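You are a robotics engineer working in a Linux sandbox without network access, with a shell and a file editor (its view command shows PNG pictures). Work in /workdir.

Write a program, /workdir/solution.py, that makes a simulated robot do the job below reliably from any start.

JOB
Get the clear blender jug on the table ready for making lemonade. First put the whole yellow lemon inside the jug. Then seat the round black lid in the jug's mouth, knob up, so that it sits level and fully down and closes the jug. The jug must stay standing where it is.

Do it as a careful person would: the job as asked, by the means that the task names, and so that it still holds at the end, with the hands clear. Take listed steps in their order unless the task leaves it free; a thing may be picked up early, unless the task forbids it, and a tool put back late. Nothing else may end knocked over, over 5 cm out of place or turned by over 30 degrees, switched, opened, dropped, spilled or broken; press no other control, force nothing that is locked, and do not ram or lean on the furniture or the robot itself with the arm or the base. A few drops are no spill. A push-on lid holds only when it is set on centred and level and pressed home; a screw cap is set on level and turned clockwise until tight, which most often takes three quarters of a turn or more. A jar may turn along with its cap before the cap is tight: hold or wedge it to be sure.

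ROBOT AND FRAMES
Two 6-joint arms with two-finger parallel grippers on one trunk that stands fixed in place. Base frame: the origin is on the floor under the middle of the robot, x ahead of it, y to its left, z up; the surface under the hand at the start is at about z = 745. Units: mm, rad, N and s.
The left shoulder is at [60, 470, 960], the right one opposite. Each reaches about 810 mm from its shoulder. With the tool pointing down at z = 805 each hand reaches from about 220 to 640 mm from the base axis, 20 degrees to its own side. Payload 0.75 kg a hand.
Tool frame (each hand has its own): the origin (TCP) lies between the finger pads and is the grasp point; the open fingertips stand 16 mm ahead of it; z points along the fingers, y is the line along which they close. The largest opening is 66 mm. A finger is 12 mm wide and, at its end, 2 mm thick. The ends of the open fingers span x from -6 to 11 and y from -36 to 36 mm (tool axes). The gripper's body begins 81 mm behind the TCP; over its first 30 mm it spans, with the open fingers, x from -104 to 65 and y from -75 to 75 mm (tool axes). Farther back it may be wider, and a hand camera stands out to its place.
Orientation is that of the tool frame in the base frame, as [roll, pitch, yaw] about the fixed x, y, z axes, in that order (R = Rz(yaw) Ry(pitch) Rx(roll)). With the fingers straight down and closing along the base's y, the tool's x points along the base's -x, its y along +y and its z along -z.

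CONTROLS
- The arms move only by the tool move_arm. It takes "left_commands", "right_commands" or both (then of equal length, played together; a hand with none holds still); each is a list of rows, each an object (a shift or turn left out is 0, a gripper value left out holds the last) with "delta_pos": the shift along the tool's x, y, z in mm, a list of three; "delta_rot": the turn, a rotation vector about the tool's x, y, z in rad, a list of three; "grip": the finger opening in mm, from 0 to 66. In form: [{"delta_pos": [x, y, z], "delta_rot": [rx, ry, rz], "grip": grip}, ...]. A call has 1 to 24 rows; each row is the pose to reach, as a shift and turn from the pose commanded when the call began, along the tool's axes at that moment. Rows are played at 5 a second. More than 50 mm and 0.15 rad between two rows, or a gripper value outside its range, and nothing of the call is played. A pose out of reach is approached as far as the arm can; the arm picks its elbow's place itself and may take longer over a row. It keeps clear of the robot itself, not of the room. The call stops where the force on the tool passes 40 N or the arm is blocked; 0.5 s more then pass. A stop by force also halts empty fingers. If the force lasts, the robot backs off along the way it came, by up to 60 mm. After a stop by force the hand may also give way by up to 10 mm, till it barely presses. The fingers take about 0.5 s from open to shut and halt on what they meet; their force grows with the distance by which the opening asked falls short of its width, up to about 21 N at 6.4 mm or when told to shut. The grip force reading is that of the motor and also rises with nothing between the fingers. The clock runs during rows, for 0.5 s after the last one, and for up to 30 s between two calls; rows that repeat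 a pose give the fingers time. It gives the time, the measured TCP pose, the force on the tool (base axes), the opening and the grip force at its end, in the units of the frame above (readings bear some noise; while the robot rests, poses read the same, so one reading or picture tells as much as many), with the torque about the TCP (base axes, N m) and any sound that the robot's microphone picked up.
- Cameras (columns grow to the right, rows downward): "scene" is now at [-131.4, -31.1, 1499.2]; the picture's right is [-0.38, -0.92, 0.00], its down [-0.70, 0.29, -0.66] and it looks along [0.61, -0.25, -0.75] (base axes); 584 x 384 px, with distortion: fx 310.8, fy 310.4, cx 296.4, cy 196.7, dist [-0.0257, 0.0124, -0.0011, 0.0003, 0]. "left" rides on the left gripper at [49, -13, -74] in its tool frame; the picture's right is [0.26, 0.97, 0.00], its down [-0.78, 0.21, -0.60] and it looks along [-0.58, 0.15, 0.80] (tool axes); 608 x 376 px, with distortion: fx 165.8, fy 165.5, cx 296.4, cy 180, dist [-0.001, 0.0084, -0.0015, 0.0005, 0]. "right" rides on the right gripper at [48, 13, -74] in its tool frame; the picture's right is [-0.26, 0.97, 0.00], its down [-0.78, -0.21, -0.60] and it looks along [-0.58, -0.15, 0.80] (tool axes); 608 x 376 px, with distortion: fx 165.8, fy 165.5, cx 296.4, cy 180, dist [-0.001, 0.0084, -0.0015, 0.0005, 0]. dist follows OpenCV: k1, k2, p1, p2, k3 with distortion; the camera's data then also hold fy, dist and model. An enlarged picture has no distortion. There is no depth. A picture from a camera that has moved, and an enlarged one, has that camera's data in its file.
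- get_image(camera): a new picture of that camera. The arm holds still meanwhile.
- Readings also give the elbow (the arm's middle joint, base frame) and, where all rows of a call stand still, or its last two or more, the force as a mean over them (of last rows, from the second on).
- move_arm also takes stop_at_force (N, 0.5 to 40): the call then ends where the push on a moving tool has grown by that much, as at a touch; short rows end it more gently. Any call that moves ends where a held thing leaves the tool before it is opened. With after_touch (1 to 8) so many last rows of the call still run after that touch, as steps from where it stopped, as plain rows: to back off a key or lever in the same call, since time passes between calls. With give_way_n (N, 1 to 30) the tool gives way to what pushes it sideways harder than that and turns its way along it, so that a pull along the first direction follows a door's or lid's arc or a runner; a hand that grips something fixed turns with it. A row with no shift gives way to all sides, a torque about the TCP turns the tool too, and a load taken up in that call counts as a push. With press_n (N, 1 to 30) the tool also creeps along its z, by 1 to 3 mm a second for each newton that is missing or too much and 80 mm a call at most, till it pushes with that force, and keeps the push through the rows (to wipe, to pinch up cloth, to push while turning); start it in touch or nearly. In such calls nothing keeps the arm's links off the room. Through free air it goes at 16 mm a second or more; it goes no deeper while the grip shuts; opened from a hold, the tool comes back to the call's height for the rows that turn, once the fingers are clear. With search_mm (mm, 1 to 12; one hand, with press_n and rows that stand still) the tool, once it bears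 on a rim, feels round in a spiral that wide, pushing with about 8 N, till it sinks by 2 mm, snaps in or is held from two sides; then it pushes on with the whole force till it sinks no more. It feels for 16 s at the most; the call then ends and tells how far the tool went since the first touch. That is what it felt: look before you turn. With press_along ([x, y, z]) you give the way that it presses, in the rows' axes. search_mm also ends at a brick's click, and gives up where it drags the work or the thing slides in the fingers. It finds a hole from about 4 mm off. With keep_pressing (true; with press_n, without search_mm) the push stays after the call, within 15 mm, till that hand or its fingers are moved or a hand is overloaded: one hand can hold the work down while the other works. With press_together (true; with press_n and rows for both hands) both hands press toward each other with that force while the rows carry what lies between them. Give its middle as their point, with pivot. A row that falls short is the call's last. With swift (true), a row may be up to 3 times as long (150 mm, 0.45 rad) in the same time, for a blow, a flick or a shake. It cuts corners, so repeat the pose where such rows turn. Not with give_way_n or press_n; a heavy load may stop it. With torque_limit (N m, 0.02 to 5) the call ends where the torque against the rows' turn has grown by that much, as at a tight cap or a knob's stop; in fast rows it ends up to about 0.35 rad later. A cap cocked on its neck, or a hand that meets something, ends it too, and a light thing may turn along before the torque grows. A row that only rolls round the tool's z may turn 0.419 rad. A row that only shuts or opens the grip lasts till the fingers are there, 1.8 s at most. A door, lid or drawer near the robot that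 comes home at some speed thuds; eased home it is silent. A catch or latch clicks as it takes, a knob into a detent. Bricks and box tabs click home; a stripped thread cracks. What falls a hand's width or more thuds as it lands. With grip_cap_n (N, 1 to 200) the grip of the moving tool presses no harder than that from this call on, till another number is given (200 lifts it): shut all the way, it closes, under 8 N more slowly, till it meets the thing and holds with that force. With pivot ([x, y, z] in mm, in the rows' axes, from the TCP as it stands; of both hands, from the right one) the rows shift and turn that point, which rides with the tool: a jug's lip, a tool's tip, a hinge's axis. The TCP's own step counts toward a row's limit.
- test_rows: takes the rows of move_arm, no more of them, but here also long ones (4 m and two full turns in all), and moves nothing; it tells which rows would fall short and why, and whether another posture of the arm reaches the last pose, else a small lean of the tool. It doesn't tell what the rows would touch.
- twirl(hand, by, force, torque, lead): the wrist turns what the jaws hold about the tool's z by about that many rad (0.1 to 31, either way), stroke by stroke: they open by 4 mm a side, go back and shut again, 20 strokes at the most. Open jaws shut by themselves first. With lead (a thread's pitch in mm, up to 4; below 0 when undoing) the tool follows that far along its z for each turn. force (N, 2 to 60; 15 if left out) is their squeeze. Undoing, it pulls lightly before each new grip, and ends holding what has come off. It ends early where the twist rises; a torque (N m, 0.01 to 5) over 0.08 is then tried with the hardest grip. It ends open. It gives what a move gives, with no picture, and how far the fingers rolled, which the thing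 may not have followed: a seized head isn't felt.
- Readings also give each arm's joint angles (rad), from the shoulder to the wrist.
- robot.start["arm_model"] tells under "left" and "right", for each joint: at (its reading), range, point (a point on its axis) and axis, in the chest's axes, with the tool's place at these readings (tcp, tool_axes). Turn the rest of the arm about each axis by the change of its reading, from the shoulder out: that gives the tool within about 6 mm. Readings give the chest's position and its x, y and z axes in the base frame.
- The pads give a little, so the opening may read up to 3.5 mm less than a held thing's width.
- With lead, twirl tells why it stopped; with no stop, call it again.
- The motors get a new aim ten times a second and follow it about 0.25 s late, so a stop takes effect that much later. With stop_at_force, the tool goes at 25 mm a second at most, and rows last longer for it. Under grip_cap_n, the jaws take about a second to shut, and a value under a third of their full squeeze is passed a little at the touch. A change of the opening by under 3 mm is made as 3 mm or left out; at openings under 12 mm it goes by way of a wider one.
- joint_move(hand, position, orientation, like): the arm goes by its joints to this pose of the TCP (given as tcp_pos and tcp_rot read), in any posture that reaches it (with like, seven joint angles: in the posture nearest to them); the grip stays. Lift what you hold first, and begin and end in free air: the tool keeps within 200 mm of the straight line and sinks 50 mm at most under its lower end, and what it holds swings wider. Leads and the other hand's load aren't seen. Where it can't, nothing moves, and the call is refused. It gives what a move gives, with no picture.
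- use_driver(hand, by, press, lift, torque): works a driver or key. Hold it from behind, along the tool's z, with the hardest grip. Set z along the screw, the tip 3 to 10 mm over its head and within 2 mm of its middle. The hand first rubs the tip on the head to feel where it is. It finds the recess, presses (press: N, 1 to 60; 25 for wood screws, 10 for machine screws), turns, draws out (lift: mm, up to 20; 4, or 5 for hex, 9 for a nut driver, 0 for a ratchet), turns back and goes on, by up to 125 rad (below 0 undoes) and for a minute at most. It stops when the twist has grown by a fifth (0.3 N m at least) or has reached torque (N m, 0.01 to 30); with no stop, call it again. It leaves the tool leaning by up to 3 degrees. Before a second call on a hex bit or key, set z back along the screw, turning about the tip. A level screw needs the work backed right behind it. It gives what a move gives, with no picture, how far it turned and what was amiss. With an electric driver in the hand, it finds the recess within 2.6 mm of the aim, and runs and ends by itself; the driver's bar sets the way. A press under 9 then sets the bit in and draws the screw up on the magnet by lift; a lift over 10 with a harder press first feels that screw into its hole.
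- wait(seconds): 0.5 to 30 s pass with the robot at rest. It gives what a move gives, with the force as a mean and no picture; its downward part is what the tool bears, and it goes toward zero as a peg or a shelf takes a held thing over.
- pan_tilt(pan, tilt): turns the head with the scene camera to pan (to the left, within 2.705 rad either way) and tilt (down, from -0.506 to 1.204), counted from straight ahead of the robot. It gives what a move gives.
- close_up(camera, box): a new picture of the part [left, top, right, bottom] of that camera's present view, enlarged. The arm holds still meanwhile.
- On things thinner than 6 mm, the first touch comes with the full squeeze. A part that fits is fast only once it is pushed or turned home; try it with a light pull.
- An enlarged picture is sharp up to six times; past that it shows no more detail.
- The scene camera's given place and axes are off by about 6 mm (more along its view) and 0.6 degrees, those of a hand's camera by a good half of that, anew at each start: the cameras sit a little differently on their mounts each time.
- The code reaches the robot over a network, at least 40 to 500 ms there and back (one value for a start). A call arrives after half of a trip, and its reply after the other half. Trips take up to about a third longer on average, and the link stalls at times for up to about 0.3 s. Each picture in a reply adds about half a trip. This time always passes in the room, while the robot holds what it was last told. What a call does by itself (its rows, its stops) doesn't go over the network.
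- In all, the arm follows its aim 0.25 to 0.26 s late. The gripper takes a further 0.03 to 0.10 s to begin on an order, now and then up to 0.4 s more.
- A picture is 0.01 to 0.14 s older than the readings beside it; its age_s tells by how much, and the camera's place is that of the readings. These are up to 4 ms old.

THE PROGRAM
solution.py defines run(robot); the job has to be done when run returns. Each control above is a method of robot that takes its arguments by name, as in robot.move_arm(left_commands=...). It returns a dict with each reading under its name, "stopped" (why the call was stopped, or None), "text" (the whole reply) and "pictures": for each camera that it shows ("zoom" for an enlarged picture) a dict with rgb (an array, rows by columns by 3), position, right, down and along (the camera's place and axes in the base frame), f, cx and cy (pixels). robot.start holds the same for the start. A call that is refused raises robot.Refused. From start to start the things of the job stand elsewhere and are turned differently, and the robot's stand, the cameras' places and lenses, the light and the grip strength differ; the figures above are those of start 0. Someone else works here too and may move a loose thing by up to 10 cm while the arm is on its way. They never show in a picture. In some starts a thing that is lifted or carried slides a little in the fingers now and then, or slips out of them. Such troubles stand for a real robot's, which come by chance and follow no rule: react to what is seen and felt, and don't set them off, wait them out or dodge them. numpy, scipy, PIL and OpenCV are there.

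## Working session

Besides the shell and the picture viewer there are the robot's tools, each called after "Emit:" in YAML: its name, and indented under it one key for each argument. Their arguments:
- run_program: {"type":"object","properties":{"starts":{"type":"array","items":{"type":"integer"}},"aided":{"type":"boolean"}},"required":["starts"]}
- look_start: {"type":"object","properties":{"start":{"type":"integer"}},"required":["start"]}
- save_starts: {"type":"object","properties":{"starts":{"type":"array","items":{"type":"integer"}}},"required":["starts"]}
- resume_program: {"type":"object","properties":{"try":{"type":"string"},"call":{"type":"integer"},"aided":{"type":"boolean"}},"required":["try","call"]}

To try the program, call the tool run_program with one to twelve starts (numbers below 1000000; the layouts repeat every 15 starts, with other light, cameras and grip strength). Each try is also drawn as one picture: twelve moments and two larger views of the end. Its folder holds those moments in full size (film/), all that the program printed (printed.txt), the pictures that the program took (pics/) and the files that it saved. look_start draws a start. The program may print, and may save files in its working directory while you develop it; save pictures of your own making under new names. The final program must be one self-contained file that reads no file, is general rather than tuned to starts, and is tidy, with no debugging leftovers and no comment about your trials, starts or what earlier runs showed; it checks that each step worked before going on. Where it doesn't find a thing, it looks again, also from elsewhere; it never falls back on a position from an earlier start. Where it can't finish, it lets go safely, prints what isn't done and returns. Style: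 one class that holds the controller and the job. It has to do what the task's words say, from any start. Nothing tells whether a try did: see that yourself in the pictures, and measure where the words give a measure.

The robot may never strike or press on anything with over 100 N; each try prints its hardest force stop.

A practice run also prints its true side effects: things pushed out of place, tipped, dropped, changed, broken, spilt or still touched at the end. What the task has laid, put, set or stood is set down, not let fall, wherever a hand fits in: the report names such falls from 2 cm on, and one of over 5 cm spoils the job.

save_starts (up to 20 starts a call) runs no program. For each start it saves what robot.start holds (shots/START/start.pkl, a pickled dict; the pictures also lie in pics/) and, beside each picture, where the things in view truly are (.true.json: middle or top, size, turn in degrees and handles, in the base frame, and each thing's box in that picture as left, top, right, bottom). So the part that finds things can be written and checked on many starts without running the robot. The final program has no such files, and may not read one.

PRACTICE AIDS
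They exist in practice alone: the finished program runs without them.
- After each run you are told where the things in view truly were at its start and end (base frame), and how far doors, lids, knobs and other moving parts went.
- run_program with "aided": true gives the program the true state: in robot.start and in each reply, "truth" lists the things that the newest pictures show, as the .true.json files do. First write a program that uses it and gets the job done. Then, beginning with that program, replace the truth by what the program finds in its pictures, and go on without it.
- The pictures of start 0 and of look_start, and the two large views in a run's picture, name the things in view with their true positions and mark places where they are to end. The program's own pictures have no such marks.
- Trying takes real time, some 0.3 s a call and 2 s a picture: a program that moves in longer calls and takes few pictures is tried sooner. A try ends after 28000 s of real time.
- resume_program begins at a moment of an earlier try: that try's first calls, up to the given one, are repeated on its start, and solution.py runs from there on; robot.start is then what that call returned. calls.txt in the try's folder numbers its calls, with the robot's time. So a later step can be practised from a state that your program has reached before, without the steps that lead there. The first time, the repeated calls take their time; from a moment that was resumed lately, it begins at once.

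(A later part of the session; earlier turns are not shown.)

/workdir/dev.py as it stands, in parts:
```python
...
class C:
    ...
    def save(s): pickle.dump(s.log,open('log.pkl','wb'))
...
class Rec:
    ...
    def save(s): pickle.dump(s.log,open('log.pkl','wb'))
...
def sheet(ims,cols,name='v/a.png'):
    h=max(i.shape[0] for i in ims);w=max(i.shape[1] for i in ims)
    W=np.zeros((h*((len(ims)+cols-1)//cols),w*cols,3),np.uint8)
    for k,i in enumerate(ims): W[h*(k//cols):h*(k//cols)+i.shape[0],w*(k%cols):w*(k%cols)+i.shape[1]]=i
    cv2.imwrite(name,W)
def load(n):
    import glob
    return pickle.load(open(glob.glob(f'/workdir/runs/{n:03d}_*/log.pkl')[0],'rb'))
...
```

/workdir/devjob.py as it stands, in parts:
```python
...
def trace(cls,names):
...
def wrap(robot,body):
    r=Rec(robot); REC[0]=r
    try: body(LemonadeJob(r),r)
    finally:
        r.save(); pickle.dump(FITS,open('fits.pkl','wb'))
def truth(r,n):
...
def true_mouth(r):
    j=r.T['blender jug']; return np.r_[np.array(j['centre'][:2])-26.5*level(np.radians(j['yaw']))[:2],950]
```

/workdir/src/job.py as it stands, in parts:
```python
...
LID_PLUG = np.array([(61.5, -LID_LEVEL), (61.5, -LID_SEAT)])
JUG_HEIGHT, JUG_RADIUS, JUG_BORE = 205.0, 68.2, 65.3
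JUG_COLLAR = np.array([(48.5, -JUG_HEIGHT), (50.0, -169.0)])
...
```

Emit:
run_program:
  starts: [2,0,1]
  aided: true

```text
start 2: the program ran to its end; ended at 140 s after 121 calls; force stops 0; side effects: none; picture: runs/008_start2/film.png
truly, at the start (base frame, mm): lemon middle [484.0, 148.0, 773.0], turned 91.0 degrees; blender jug middle [331.0, -71.0, 848.0], turned -148.0 degrees; blender lid middle [584.0, -157.0, 764.0], turned -89.0 degrees
truly, at the end (base frame, mm): lemon middle [338.0, -80.0, 803.0], turned 136.0 degrees; blender jug middle [331.0, -71.0, 848.0], turned -148.0 degrees; blender lid middle [349.0, -57.0, 957.0], turned -66.0 degrees
truly, parts that move: label maker print key slides from 0 (shut) to 2 (open) mm: -0 at the start, -0 to -0 on the way, -0 at the end; label maker l key slides from 0 (shut) to 2 (open) mm: -0 at the start, -0 to -0 on the way, -0 at the end; label maker p key slides from 0 (shut) to 2 (open) mm: -0 at the start, -0 to -0 on the way, -0 at the end; label maker m key slides from 0 (shut) to 2 (open) mm: -0 at the start, -0 to -0 on the way, -0 at the end; label maker k key slides from 0 (shut) to 2 (open) mm: -0 at the start, -0 to -0 on the way, -0 at the end; label maker o key slides from 0 (shut) to 2 (open) mm: -0 at the start, -0 to -0 on the way, -0 at the end; label maker n key slides from 0 (shut) to 2 (open) mm: -0 at the start, -0 to -0 on the way, -0 at the end; label maker i key slides from 0 (shut) to 2 (open) mm: -0 at the start, -0 to -0 on the way, -0 at the end
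tch 0.99 TRUE [584.0, -157.0, 764.0] y-89.0 t0
[76] measure_lid (right) -> ([ 579.5 -162.6  771.8] [-0.001  0.021  1.   ]) match 0.98 TRUE [584.0, -157.0, 764.0] y-89.0 t0
[79] measure_lid (right) -> ([ 580.5 -161.   770.8] [0.004 0.024 1.   ]) match 0.96 TRUE [584.0, -157.0, 764.0] y-89.0 t0
[83] measure_lid (right) -> ([ 580.7 -160.2  770.4] [0.001 0.022 1.   ]) match 0.98 TRUE [584.0, -157.0, 764.0] y-89.0 t0
[86] measure_lid (right) -> ([ 581.  -159.9  770.4] [0.003 0.021 1.   ]) match 0.94 TRUE [584.0, -157.0, 764.0] y-89.0 t0
[89] measure_lid (right) -> ([ 581.4 -159.6  770.3] [0.005 0.021 1.   ]) match 0.95 TRUE [584.0, -157.0, 764.0] y-89.0 t0
[89] home_in (right) -> True
[90] close_on (right) -> True op 50.9 at [ 581.6 -159.2  794.5]
[91] withdraw (right) -> True op 50.9 at [ 564.9 -169.9 1028.9]
[91] pick_lid (right) -> True
[95] measure_lid (scene) -> ([ 358.7  -51.8 1006.4] [-0.025 -0.023  0.999]) match 0.98 TRUE [349.0, -57.0, 1000.0] y-66.0 t1
[100] measure_lid (scene) -> ([358.4 -51.6 988.7] [-0.018 -0.004  1.   ]) match 0.97 TRUE [349.0, -57.0, 982.0] y-66.0 t0
[100] centre_lid (right) -> ([ 6.9 -0.  22.9] [-0.271 -0.004 -0.963]) REL [-4.5 -0.  32. ] tilt 0 jug [353.5 -57. ] t0 tcp [ 347.4  -61.8 1012.2] F [-1.3, -2.6, 2.2]
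[106] sink (right) -> True REL [-4.5 -0.   9. ] tilt 0 jug [353.5 -57. ] t0 tcp [347.1 -62.1 989.6] F [2.1, 3.1, 6.5] err [0.2 0.5 1.5]
[108] measure_lid (scene) -> ([358.7 -51.8 966.3] [-0.022 -0.011  1.   ]) match 0.95 TRUE [349.0, -57.0, 959.0] y-66.0 t0
[110] sink (right) -> True REL [-4.5 -0.   7. ] tilt 0 jug [353.5 -57. ] t0 tcp [348.1 -62.1 987.3] F [3.2, 4.4, 14.0] err [1.2 0.5 6.2]
[112] measure_lid (scene) -> ([359.2 -51.7 964.3] [-0.021 -0.006  1.   ]) match 0.99 TRUE [349.0, -57.0, 957.0] y-66.0 t0
[112] is_seated ([359.2 -51.7 964.3]) -> True REL [-4.5 -0.   7. ] tilt 0 jug [353.5 -57. ] t0 seen [ 1.4  0.7 -3.4] [-0.006 -0.002 -0.   ]
[115] withdraw (right) -> True op 66.0 at [ 342.8  -69.2 1018.7]
[115] seat_lid (right) -> True REL [-4.5 -0.   7. ] tilt 0 jug [353.5 -57. ] t0 tcp [ 342.8  -69.2 1018.7] F [-0.7, -1.2, -9.2]
[117] withdraw (right) -> True op 66.0 at [ 342.2  -70.3 1027.3]
[117] let_go (right) -> None op 66.0 at [ 342.2  -70.3 1027.3]
[120] measure_lid (scene) -> ([359.8 -51.5 964.1] [-0.021 -0.007  1.   ]) match 0.97 TRUE [349.0, -57.0, 957.0] y-66.0 t0
[120] is_seated ([359.8 -51.5 964.1]) -> True REL [-4.5 -0.   7. ] tilt 0 jug [353.5 -57. ] t0 seen [ 2.   0.8 -3.6] [-0.006 -0.003 -0.   ]

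start 0: the program ran to its end; ended at 172 s after 157 calls; force stops 0; side effects: none; picture: runs/008_start0/film.png
truly, at the start (base frame, mm): lemon middle [261.0, -7.0, 773.0], turned -161.0 degrees; blender jug middle [263.0, -168.0, 848.0], turned 92.0 degrees; blender lid middle [544.0, -64.0, 764.0], turned -47.0 degrees; empty cherry can middle [380.0, 400.0, 806.0], turned -40.0 degrees; label maker q key middle [352.0, 325.0, 774.0], slid to -0.0 (shut 0.0, open 2.0); label maker a key middle [332.0, 315.0, 774.0], slid to -0.0 (shut 0.0, open 2.0); label maker clear key middle [288.0, 305.0, 774.0], slid to -0.0 (shut 0.0, open 2.0); label maker w key middle [352.0, 305.0, 774.0], slid to -0.0 (shut 0.0, open 2.0); label maker z key middle [312.0, 295.0, 774.0], slid to -0.0 (shut 0.0, open 2.0); label maker s key middle [332.0, 295.0, 774.0], slid to -0.0 (shut 0.0, open 2.0); label maker e key middle [352.0, 285.0, 774.0], slid to -0.0 (shut 0.0, open 2.0); label maker x key middle [312.0, 275.0, 774.0], slid to -0.0 (shut 0.0, open 2.0); label maker d key middle [332.0, 275.0, 774.0], slid to -0.0 (shut 0.0, open 2.0); label maker r key middle [352.0, 265.0, 774.0], slid to -0.0 (shut 0.0, open 2.0); label maker c key middle [312.0, 255.0, 774.0], slid to -0.0 (shut 0.0, open 2.0); label maker f key middle [332.0, 255.0, 774.0], slid to -0.0 (shut 0.0, open 2.0)
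truly, at the end (base frame, mm): lemon middle [288.0, -198.0, 802.0], turned -117.0 degrees; blender jug middle [263.0, -168.0, 848.0], turned 92.0 degrees; blender lid middle [263.0, -191.0, 957.0], turned -25.0 degrees; empty cherry can middle [380.0, 400.0, 806.0], turned -40.0 degrees; label maker q key middle [352.0, 325.0, 774.0], slid to -0.0 (shut 0.0, open 2.0); label maker a key middle [332.0, 315.0, 774.0], slid to -0.0 (shut 0.0, open 2.0); label maker w key middle [352.0, 305.0, 774.0], slid to -0.0 (shut 0.0, open 2.0); label maker clear key middle [288.0, 305.0, 774.0], slid to -0.0 (shut 0.0, open 2.0); label maker s key middle [332.0, 295.0, 774.0], slid to -0.0 (shut 0.0, open 2.0); label maker z key middle [312.0, 295.0, 774.0], slid to -0.0 (shut 0.0, open 2.0); label maker e key middle [352.0, 285.0, 774.0], slid to -0.0 (shut 0.0, open 2.0); label maker d key middle [332.0, 275.0, 774.0], slid to -0.0 (shut 0.0, open 2.0); label maker x key middle [312.0, 275.0, 774.0], slid to -0.0 (shut 0.0, open 2.0); label maker r key middle [352.0, 265.0, 774.0], slid to -0.0 (shut 0.0, open 2.0); label maker f key middle [332.0, 255.0, 774.0], slid to -0.0 (shut 0.0, open 2.0); label maker c key middle [312.0, 255.0, 774.0], slid to -0.0 (shut 0.0, open 2.0)
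truly, parts that move: label maker q key slides from 0 (shut) to 2 (open) mm: -0 at the start, -0 to -0 on the way, -0 at the end; label maker a key slides from 0 (shut) to 2 (open) mm: -0 at the start, -0 to -0 on the way, -0 at the end; label maker clear key slides from 0 (shut) to 2 (open) mm: -0 at the start, -0 to -0 on the way, -0 at the end; label maker w key slides from 0 (shut) to 2 (open) mm: -0 at the start, -0 to -0 on the way, -0 at the end; label maker z key slides from 0 (shut) to 2 (open) mm: -0 at the start, -0 to -0 on the way, -0 at the end; label maker s key slides from 0 (shut) to 2 (open) mm: -0 at the start, -0 to -0 on the way, -0 at the end; label maker e key slides from 0 (shut) to 2 (open) mm: -0 at the start, -0 to -0 on the way, -0 at the end; label maker x key slides from 0 (shut) to 2 (open) mm: -0 at the start, -0 to -0 on the way, -0 at the end
e_lid (right) -> ([ 532.6 -158.1  771.6] [-0.003  0.008  1.   ]) match 0.96 TRUE [535.0, -156.0, 764.0] y-48.0 t0
[113] measure_lid (right) -> ([ 532.5 -157.9  771. ] [-0.002  0.009  1.   ]) match 0.98 TRUE [535.0, -156.0, 764.0] y-48.0 t0
[118] measure_lid (right) -> ([ 532.7 -157.6  770.8] [-0.001  0.01   1.   ]) match 0.97 TRUE [535.0, -156.0, 764.0] y-48.0 t0
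[122] measure_lid (right) -> ([ 533.  -157.4  770.5] [0.   0.01 1.  ]) match 0.98 TRUE [535.0, -156.0, 764.0] y-48.0 t0
[122] home_in (right) -> True
[123] close_on (right) -> True op 50.2 at [ 535.8 -155.3  793.2]
[124] withdraw (right) -> True op 50.2 at [ 514.8 -170.6 1029.2]
[124] pick_lid (right) -> True
[128] measure_lid (scene) -> ([ 253.8 -184.5 1008.1] [-0.011 -0.007  1.   ]) match 0.98 TRUE [263.0, -187.0, 999.0] y-26.0 t1
[131] measure_lid (scene) -> ([ 250.6 -188.2 1003.9] [-0.011 -0.008  1.   ]) match 0.96 TRUE [260.0, -191.0, 994.0] y-26.0 t1
[136] measure_lid (scene) -> ([ 250.4 -189.5  991.7] [-0.012 -0.01   1.   ]) match 0.98 TRUE [260.0, -192.0, 982.0] y-26.0 t1
[136] centre_lid (right) -> ([ 4.4 -0.  22.6] [-0.081 -0.001 -0.997]) REL [-3.9  2.5 32. ] tilt 1 jug [ 263.9 -194.5] t0 tcp [ 260.4 -192.4 1011.6] F [1.0, 2.3, 5.7]
[142] sink (right) -> True REL [-1.9  2.5  8. ] tilt 1 jug [ 263.9 -194.5] t0 tcp [ 261.6 -192.   987. ] F [-0.7, -3.1, 1.4] err [ 0.6 -0.  -0.3]
[144] measure_lid (scene) -> ([ 251.7 -189.5  967.8] [-0.01  -0.002  1.   ]) match 0.97 TRUE [262.0, -192.0, 958.0] y-26.0 t0
[146] sink (right) -> True REL [-1.9  2.5  7. ] tilt 0 jug [ 263.9 -193.5] t0 tcp [ 262.6 -190.7  986.4] F [4.5, 3.7, 20.2] err [1.6 1.3 6.1]
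[148] measure_lid (scene) -> ([ 252.4 -188.5  967.4] [-0.003  0.008  1.   ]) match 0.99 TRUE [262.0, -191.0, 957.0] y-26.0 t0
[148] is_seated ([ 252.4 -188.5  967.4]) -> True REL [-1.9  3.5  7. ] tilt 0 jug [ 263.9 -194.5] t0 seen [ 1.4  0.6 -3. ] [-0.003  0.008 -0.   ]
[151] withdraw (right) -> True op 66.0 at [ 258.8 -194.5 1020.8]
[151] seat_lid (right) -> True REL [-0.9  3.5  7. ] tilt 0 jug [ 263.9 -194.5] t0 tcp [ 258.8 -194.5 1020.8] F [-2.2, -1.2, -9.5]
[153] withdraw (right) -> True op 66.0 at [ 258.5 -194.9 1026.1]
[153] let_go (right) -> None op 66.0 at [ 258.5 -194.9 1026.1]
[156] measure_lid (scene) -> ([ 253.1 -188.2  967.3] [-0.005  0.004  1.   ]) match 0.99 TRUE [263.0, -191.0, 957.0] y-25.0 t0
[156] is_seated ([ 253.1 -188.2  967.3]) -> True REL [-0.9  3.5  7. ] tilt 0 jug [ 263.9 -194.5] t0 seen [ 2.1  0.8 -3.1] [-0.005  0.004 -0.   ]

start 1: the program ran to its end; ended at 218 s after 161 calls; force stops 0; side effects: none; picture: runs/008_start1/film.png
truly, at the start (base frame, mm): lemon middle [266.0, -18.0, 773.0], turned -42.0 degrees; blender jug middle [287.0, -195.0, 848.0], turned -177.0 degrees; blender lid middle [542.0, -58.0, 764.0], turned -41.0 degrees; empty cherry can middle [380.0, 400.0, 806.0], turned -40.0 degrees; label maker q key middle [352.0, 325.0, 774.0], slid to -0.0 (shut 0.0, open 2.0); label maker a key middle [332.0, 315.0, 774.0], slid to -0.0 (shut 0.0, open 2.0); label maker w key middle [352.0, 305.0, 774.0], slid to -0.0 (shut 0.0, open 2.0); label maker s key middle [332.0, 295.0, 774.0], slid to -0.0 (shut 0.0, open 2.0); label maker e key middle [352.0, 285.0, 774.0], slid to -0.0 (shut 0.0, open 2.0); label maker z key middle [312.0, 295.0, 774.0], slid to -0.0 (shut 0.0, open 2.0); label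 maker clear key middle [288.0, 305.0, 774.0], slid to -0.0 (shut 0.0, open 2.0); label maker d key middle [332.0, 275.0, 774.0], slid to -0.0 (shut 0.0, open 2.0); label maker r key middle [352.0, 265.0, 774.0], slid to -0.0 (shut 0.0, open 2.0); label maker x key middle [312.0, 275.0, 774.0], slid to -0.0 (shut 0.0, open 2.0); label maker f key middle [332.0, 255.0, 774.0], slid to -0.0 (shut 0.0, open 2.0); label maker t key middle [352.0, 245.0, 774.0], slid to -0.0 (shut 0.0, open 2.0)
truly, at the end (base frame, mm): lemon middle [300.0, -170.0, 803.0], turned -137.0 degrees; blender jug middle [287.0, -195.0, 848.0], turned -177.0 degrees; blender lid middle [310.0, -192.0, 957.0], turned -28.0 degrees; empty cherry can middle [380.0, 400.0, 806.0], turned -40.0 degrees; label maker q key middle [352.0, 325.0, 774.0], slid to -0.0 (shut 0.0, open 2.0); label maker a key middle [332.0, 315.0, 774.0], slid to -0.0 (shut 0.0, open 2.0); label maker w key middle [352.0, 305.0, 774.0], slid to -0.0 (shut 0.0, open 2.0); label maker clear key middle [288.0, 305.0, 774.0], slid to -0.0 (shut 0.0, open 2.0); label maker s key middle [332.0, 295.0, 774.0], slid to -0.0 (shut 0.0, open 2.0); label maker z key middle [312.0, 295.0, 774.0], slid to -0.0 (shut 0.0, open 2.0); label maker e key middle [352.0, 285.0, 774.0], slid to -0.0 (shut 0.0, open 2.0); label maker d key middle [332.0, 275.0, 774.0], slid to -0.0 (shut 0.0, open 2.0); label maker x key middle [312.0, 275.0, 774.0], slid to -0.0 (shut 0.0, open 2.0); label maker r key middle [352.0, 265.0, 774.0], slid to -0.0 (shut 0.0, open 2.0); label maker f key middle [332.0, 255.0, 774.0], slid to -0.0 (shut 0.0, open 2.0); label maker c key middle [312.0, 255.0, 774.0], slid to -0.0 (shut 0.0, open 2.0)
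truly, parts that move: label maker q key slides from 0 (shut) to 2 (open) mm: -0 at the start, -0 to -0 on the way, -0 at the end; label maker a key slides from 0 (shut) to 2 (open) mm: -0 at the start, -0 to -0 on the way, -0 at the end; label maker w key slides from 0 (shut) to 2 (open) mm: -0 at the start, -0 to -0 on the way, -0 at the end; label maker s key slides from 0 (shut) to 2 (open) mm: -0 at the start, -0 to -0 on the way, -0 at the end; label maker e key slides from 0 (shut) to 2 (open) mm: -0 at the start, -0 to -0 on the way, -0 at the end; label maker z key slides from 0 (shut) to 2 (open) mm: -0 at the start, -0 to -0 on the way, -0 at the end; label maker clear key slides from 0 (shut) to 2 (open) mm: -0 at the start, -0 to -0 on the way, -0 at the end; label maker d key slides from 0 (shut) to 2 (open) mm: -0 at the start, -0 to -0 on the way, -0 at the end
0] y-41.0 t0
[115] measure_lid (right) -> ([459.8 -97.7 773. ] [ 0.016 -0.003  1.   ]) match 0.97 TRUE [466.0, -91.0, 764.0] y-41.0 t0
[118] measure_lid (right) -> ([462.6 -98.1 772.2] [ 0.02  -0.001  1.   ]) match 0.98 TRUE [466.0, -91.0, 764.0] y-41.0 t0
[123] measure_lid (right) -> ([463.5 -97.9 772.3] [0.02  0.002 1.   ]) match 0.96 TRUE [466.0, -91.0, 764.0] y-41.0 t0
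[127] measure_lid (right) -> ([464.4 -98.2 772.4] [0.022 0.002 1.   ]) match 0.95 TRUE [466.0, -91.0, 764.0] y-41.0 t0
[130] measure_lid (right) -> ([465.  -98.  772.1] [0.023 0.005 1.   ]) match 0.97 TRUE [466.0, -91.0, 764.0] y-41.0 t0
[130] home_in (right) -> True
[131] close_on (right) -> True op 50.4 at [468.5 -96.1 795. ]
[132] withdraw (right) -> True op 49.6 at [ 463.3 -104.  1027.5]
[132] pick_lid (right) -> True
[136] measure_lid (scene) -> ([ 308.4 -194.1 1000.4] [-0.002  0.031  1.   ]) match 0.98 TRUE [311.0, -195.0, 994.0] y-28.0 t1
[140] measure_lid (scene) -> ([ 305.6 -192.1  989. ] [-0.004  0.01   1.   ]) match 0.98 TRUE [308.0, -193.0, 982.0] y-28.0 t0
[140] centre_lid (right) -> ([ 4.4  0.  22.6] [-0.11   0.025 -0.994]) REL [-5.5  0.6 32. ] tilt 0 jug [ 313.5 -193.6] t0 tcp [ 307.7 -198.4 1015.1] F [12.3, 12.4, 2.7]
[146] sink (right) -> True REL [-4.5  1.6  8. ] tilt 0 jug [ 313.5 -193.6] t0 tcp [ 308.1 -198.5  991.4] F [1.3, 0.2, 6.5] err [ 0.7 -0.2  0.2]
[148] measure_lid (scene) -> ([ 305.8 -192.2  965.5] [-0.006  0.008  1.   ]) match 1.00 TRUE [309.0, -193.0, 958.0] y-28.0 t0
[150] sink (right) -> True REL [-3.5  1.6  7. ] tilt 0 jug [ 313.5 -193.6] t0 tcp [ 309.  -198.4  990. ] F [3.3, 1.6, 18.6] err [ 1.6 -0.1  5.8]
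[152] measure_lid (scene) -> ([ 306.9 -191.9  964.4] [-0.005  0.011  1.   ]) match 0.97 TRUE [310.0, -192.0, 957.0] y-28.0 t0
[152] is_seated ([ 306.9 -191.9  964.4]) -> True REL [-3.5  1.6  7. ] tilt 0 jug [ 313.5 -193.6] t0 seen [ 1.5  0.1 -3.7] [-0.001  0.006 -0.   ]
[155] withdraw (right) -> True op 66.0 at [ 306.3 -201.1 1018.9]
[155] seat_lid (right) -> True REL [-3.5  1.6  7. ] tilt 0 jug [ 313.5 -193.6] t0 tcp [ 306.3 -201.1 1018.9] F [1.7, 3.3, -8.6]
[157] withdraw (right) -> True op 66.0 at [ 306.1 -201.3 1027.7]
[157] let_go (right) -> None op 66.0 at [ 306.1 -201.3 1027.7]
[160] measure_lid (scene) -> ([ 307.3 -191.8  964.2] [-0.007  0.011  1.   ]) match 0.99 TRUE [310.0, -192.0, 957.0] y-28.0 t0
[160] is_seated ([ 307.3 -191.8  964.2]) -> True REL [-3.5  1.6  7. ] tilt 0 jug [ 313.5 -193.6] t0 seen [ 1.9  0.2 -4. ] [-0.002  0.007 -0.   ]
```

```bash
cd /workdir; cat > u2.py <<'E'
import sys,glob,pickle; sys.path[:0]=['src']
from dev import sheet
from job import *
ims=[]
for d in sorted(glob.glob('runs/008_*')):
    L=pickle.load(open(d+'/log.pkl','rb'))
    z=[e for e in L if e['call']=='close_up'][-1]; r=[e for e in L if e['tag']=='rim' and e['call']=='close_up'][0]
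    ims+= [r['pictures']['zoom']['rgb'][...,::-1],z['pictures']['zoom']['rgb'][...,::-1]]
    print(L[-1]['T']['blender jug'],L[-1]['T']['blender lid'])
sheet(ims,2)
E
python u2.py
```

```text
{'name': 'blender jug', 'centre': [263.0, -168.0, 848.0], 'size': [190.0, 136.0, 205.0], 'yaw': 92.0, 'tilt': 0, 'foot_top_z': [745.0, 950.0], 'handles': [[260.0, -85.0, 872.0]]} {'name': 'blender lid', 'centre': [263.0, -191.0, 957.0], 'size': [148.0, 144.0, 39.0], 'yaw': -25.0, 'tilt': 0, 'foot_top_z': [938.0, 977.0], 'handles': [[263.0, -191.0, 971.0]]}
{'name': 'blender jug', 'centre': [287.0, -195.0, 848.0], 'size': [190.0, 136.0, 205.0], 'yaw': -177.0, 'tilt': 0, 'foot_top_z': [745.0, 950.0], 'handles': [[204.0, -200.0, 872.0]]} {'name': 'blender lid', 'centre': [310.0, -192.0, 957.0], 'size': [148.0, 144.0, 39.0], 'yaw': -28.0, 'tilt': 0, 'foot_top_z': [938.0, 977.0], 'handles': [[310.0, -192.0, 971.0]]}
{'name': 'blender jug', 'centre': [331.0, -71.0, 848.0], 'size': [190.0, 136.0, 205.0], 'yaw': -148.0, 'tilt': 0, 'foot_top_z': [745.0, 950.0], 'handles': [[261.0, -115.0, 872.0]]} {'name': 'blender lid', 'centre': [349.0, -57.0, 957.0], 'size': [148.0, 144.0, 39.0], 'yaw': -66.0, 'tilt': 0, 'foot_top_z': [938.0, 977.0], 'handles': [[349.0, -57.0, 971.0]]}
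```

View /workdir/v/a.png

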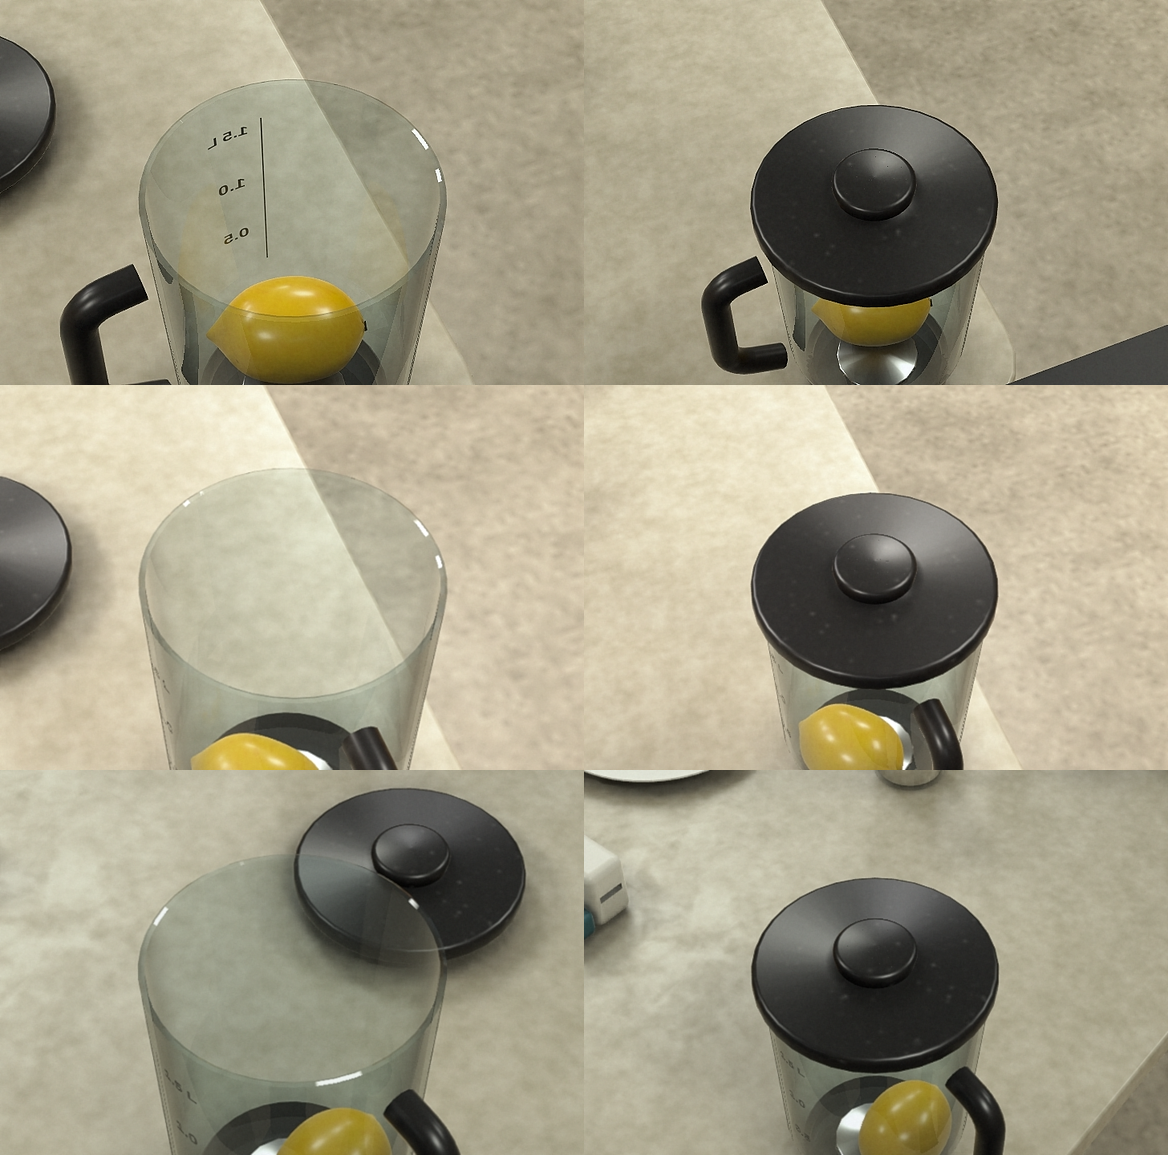

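```bash
cd /workdir; python - <<'E'
d=open('devjob.py').read()
d=d.replace("-26.5*level","-24*level")
d=d.replace("FITS=[]\n","FITS=[]\nLINES=[]\n_print=print\ndef print(*a): LINES.append(' '.join(str(x) for x in a))\n")
d=d.replace("r.save(); pickle","open('trace.txt','w').write('\\n'.join(LINES)+'\\n'); r.save(); pickle")
open('devjob.py','w').write(d)
s=open('src/job.py').read()
s=s.replace("205.0, 68.2, 65.3","205.0, 68.6, 65.7")
open('src/job.py','w').write(s)
E
cat > summ.py <<'E'
import sys,glob,re
for d in sorted(glob.glob(f'runs/{int(sys.argv[1]):03d}_*'),key=lambda d:int(d.split('start')[1])):
    T=open(d+'/trace.txt').read().split('\n')
    out=[]
    for l in T:
        m=re.match(r'\[(\d+)\] (\w+) (.*?) -> (\S+)',l)
        if 'STOP' in l or 'HEARD' in l: out.append(l.strip()[:60])
        elif m and (m[4] in('None','False') and m[2] not in('let_go','lemon_in_jug')): out.append(f'[{m[1]}]{m[2]}{m[3] if m[2].startswith("meas") else ""}:{m[4]}'+(l[l.index(' match'):][:17] if ' match' in l else ''))
    fin=[l for l in T if 'is_seated' in l]
    print(d.split('_')[1],'; '.join(out)); print('    ',fin[-1].split('->')[1] if fin else 'NO SEAT')
E
```

```text
(no output)
```

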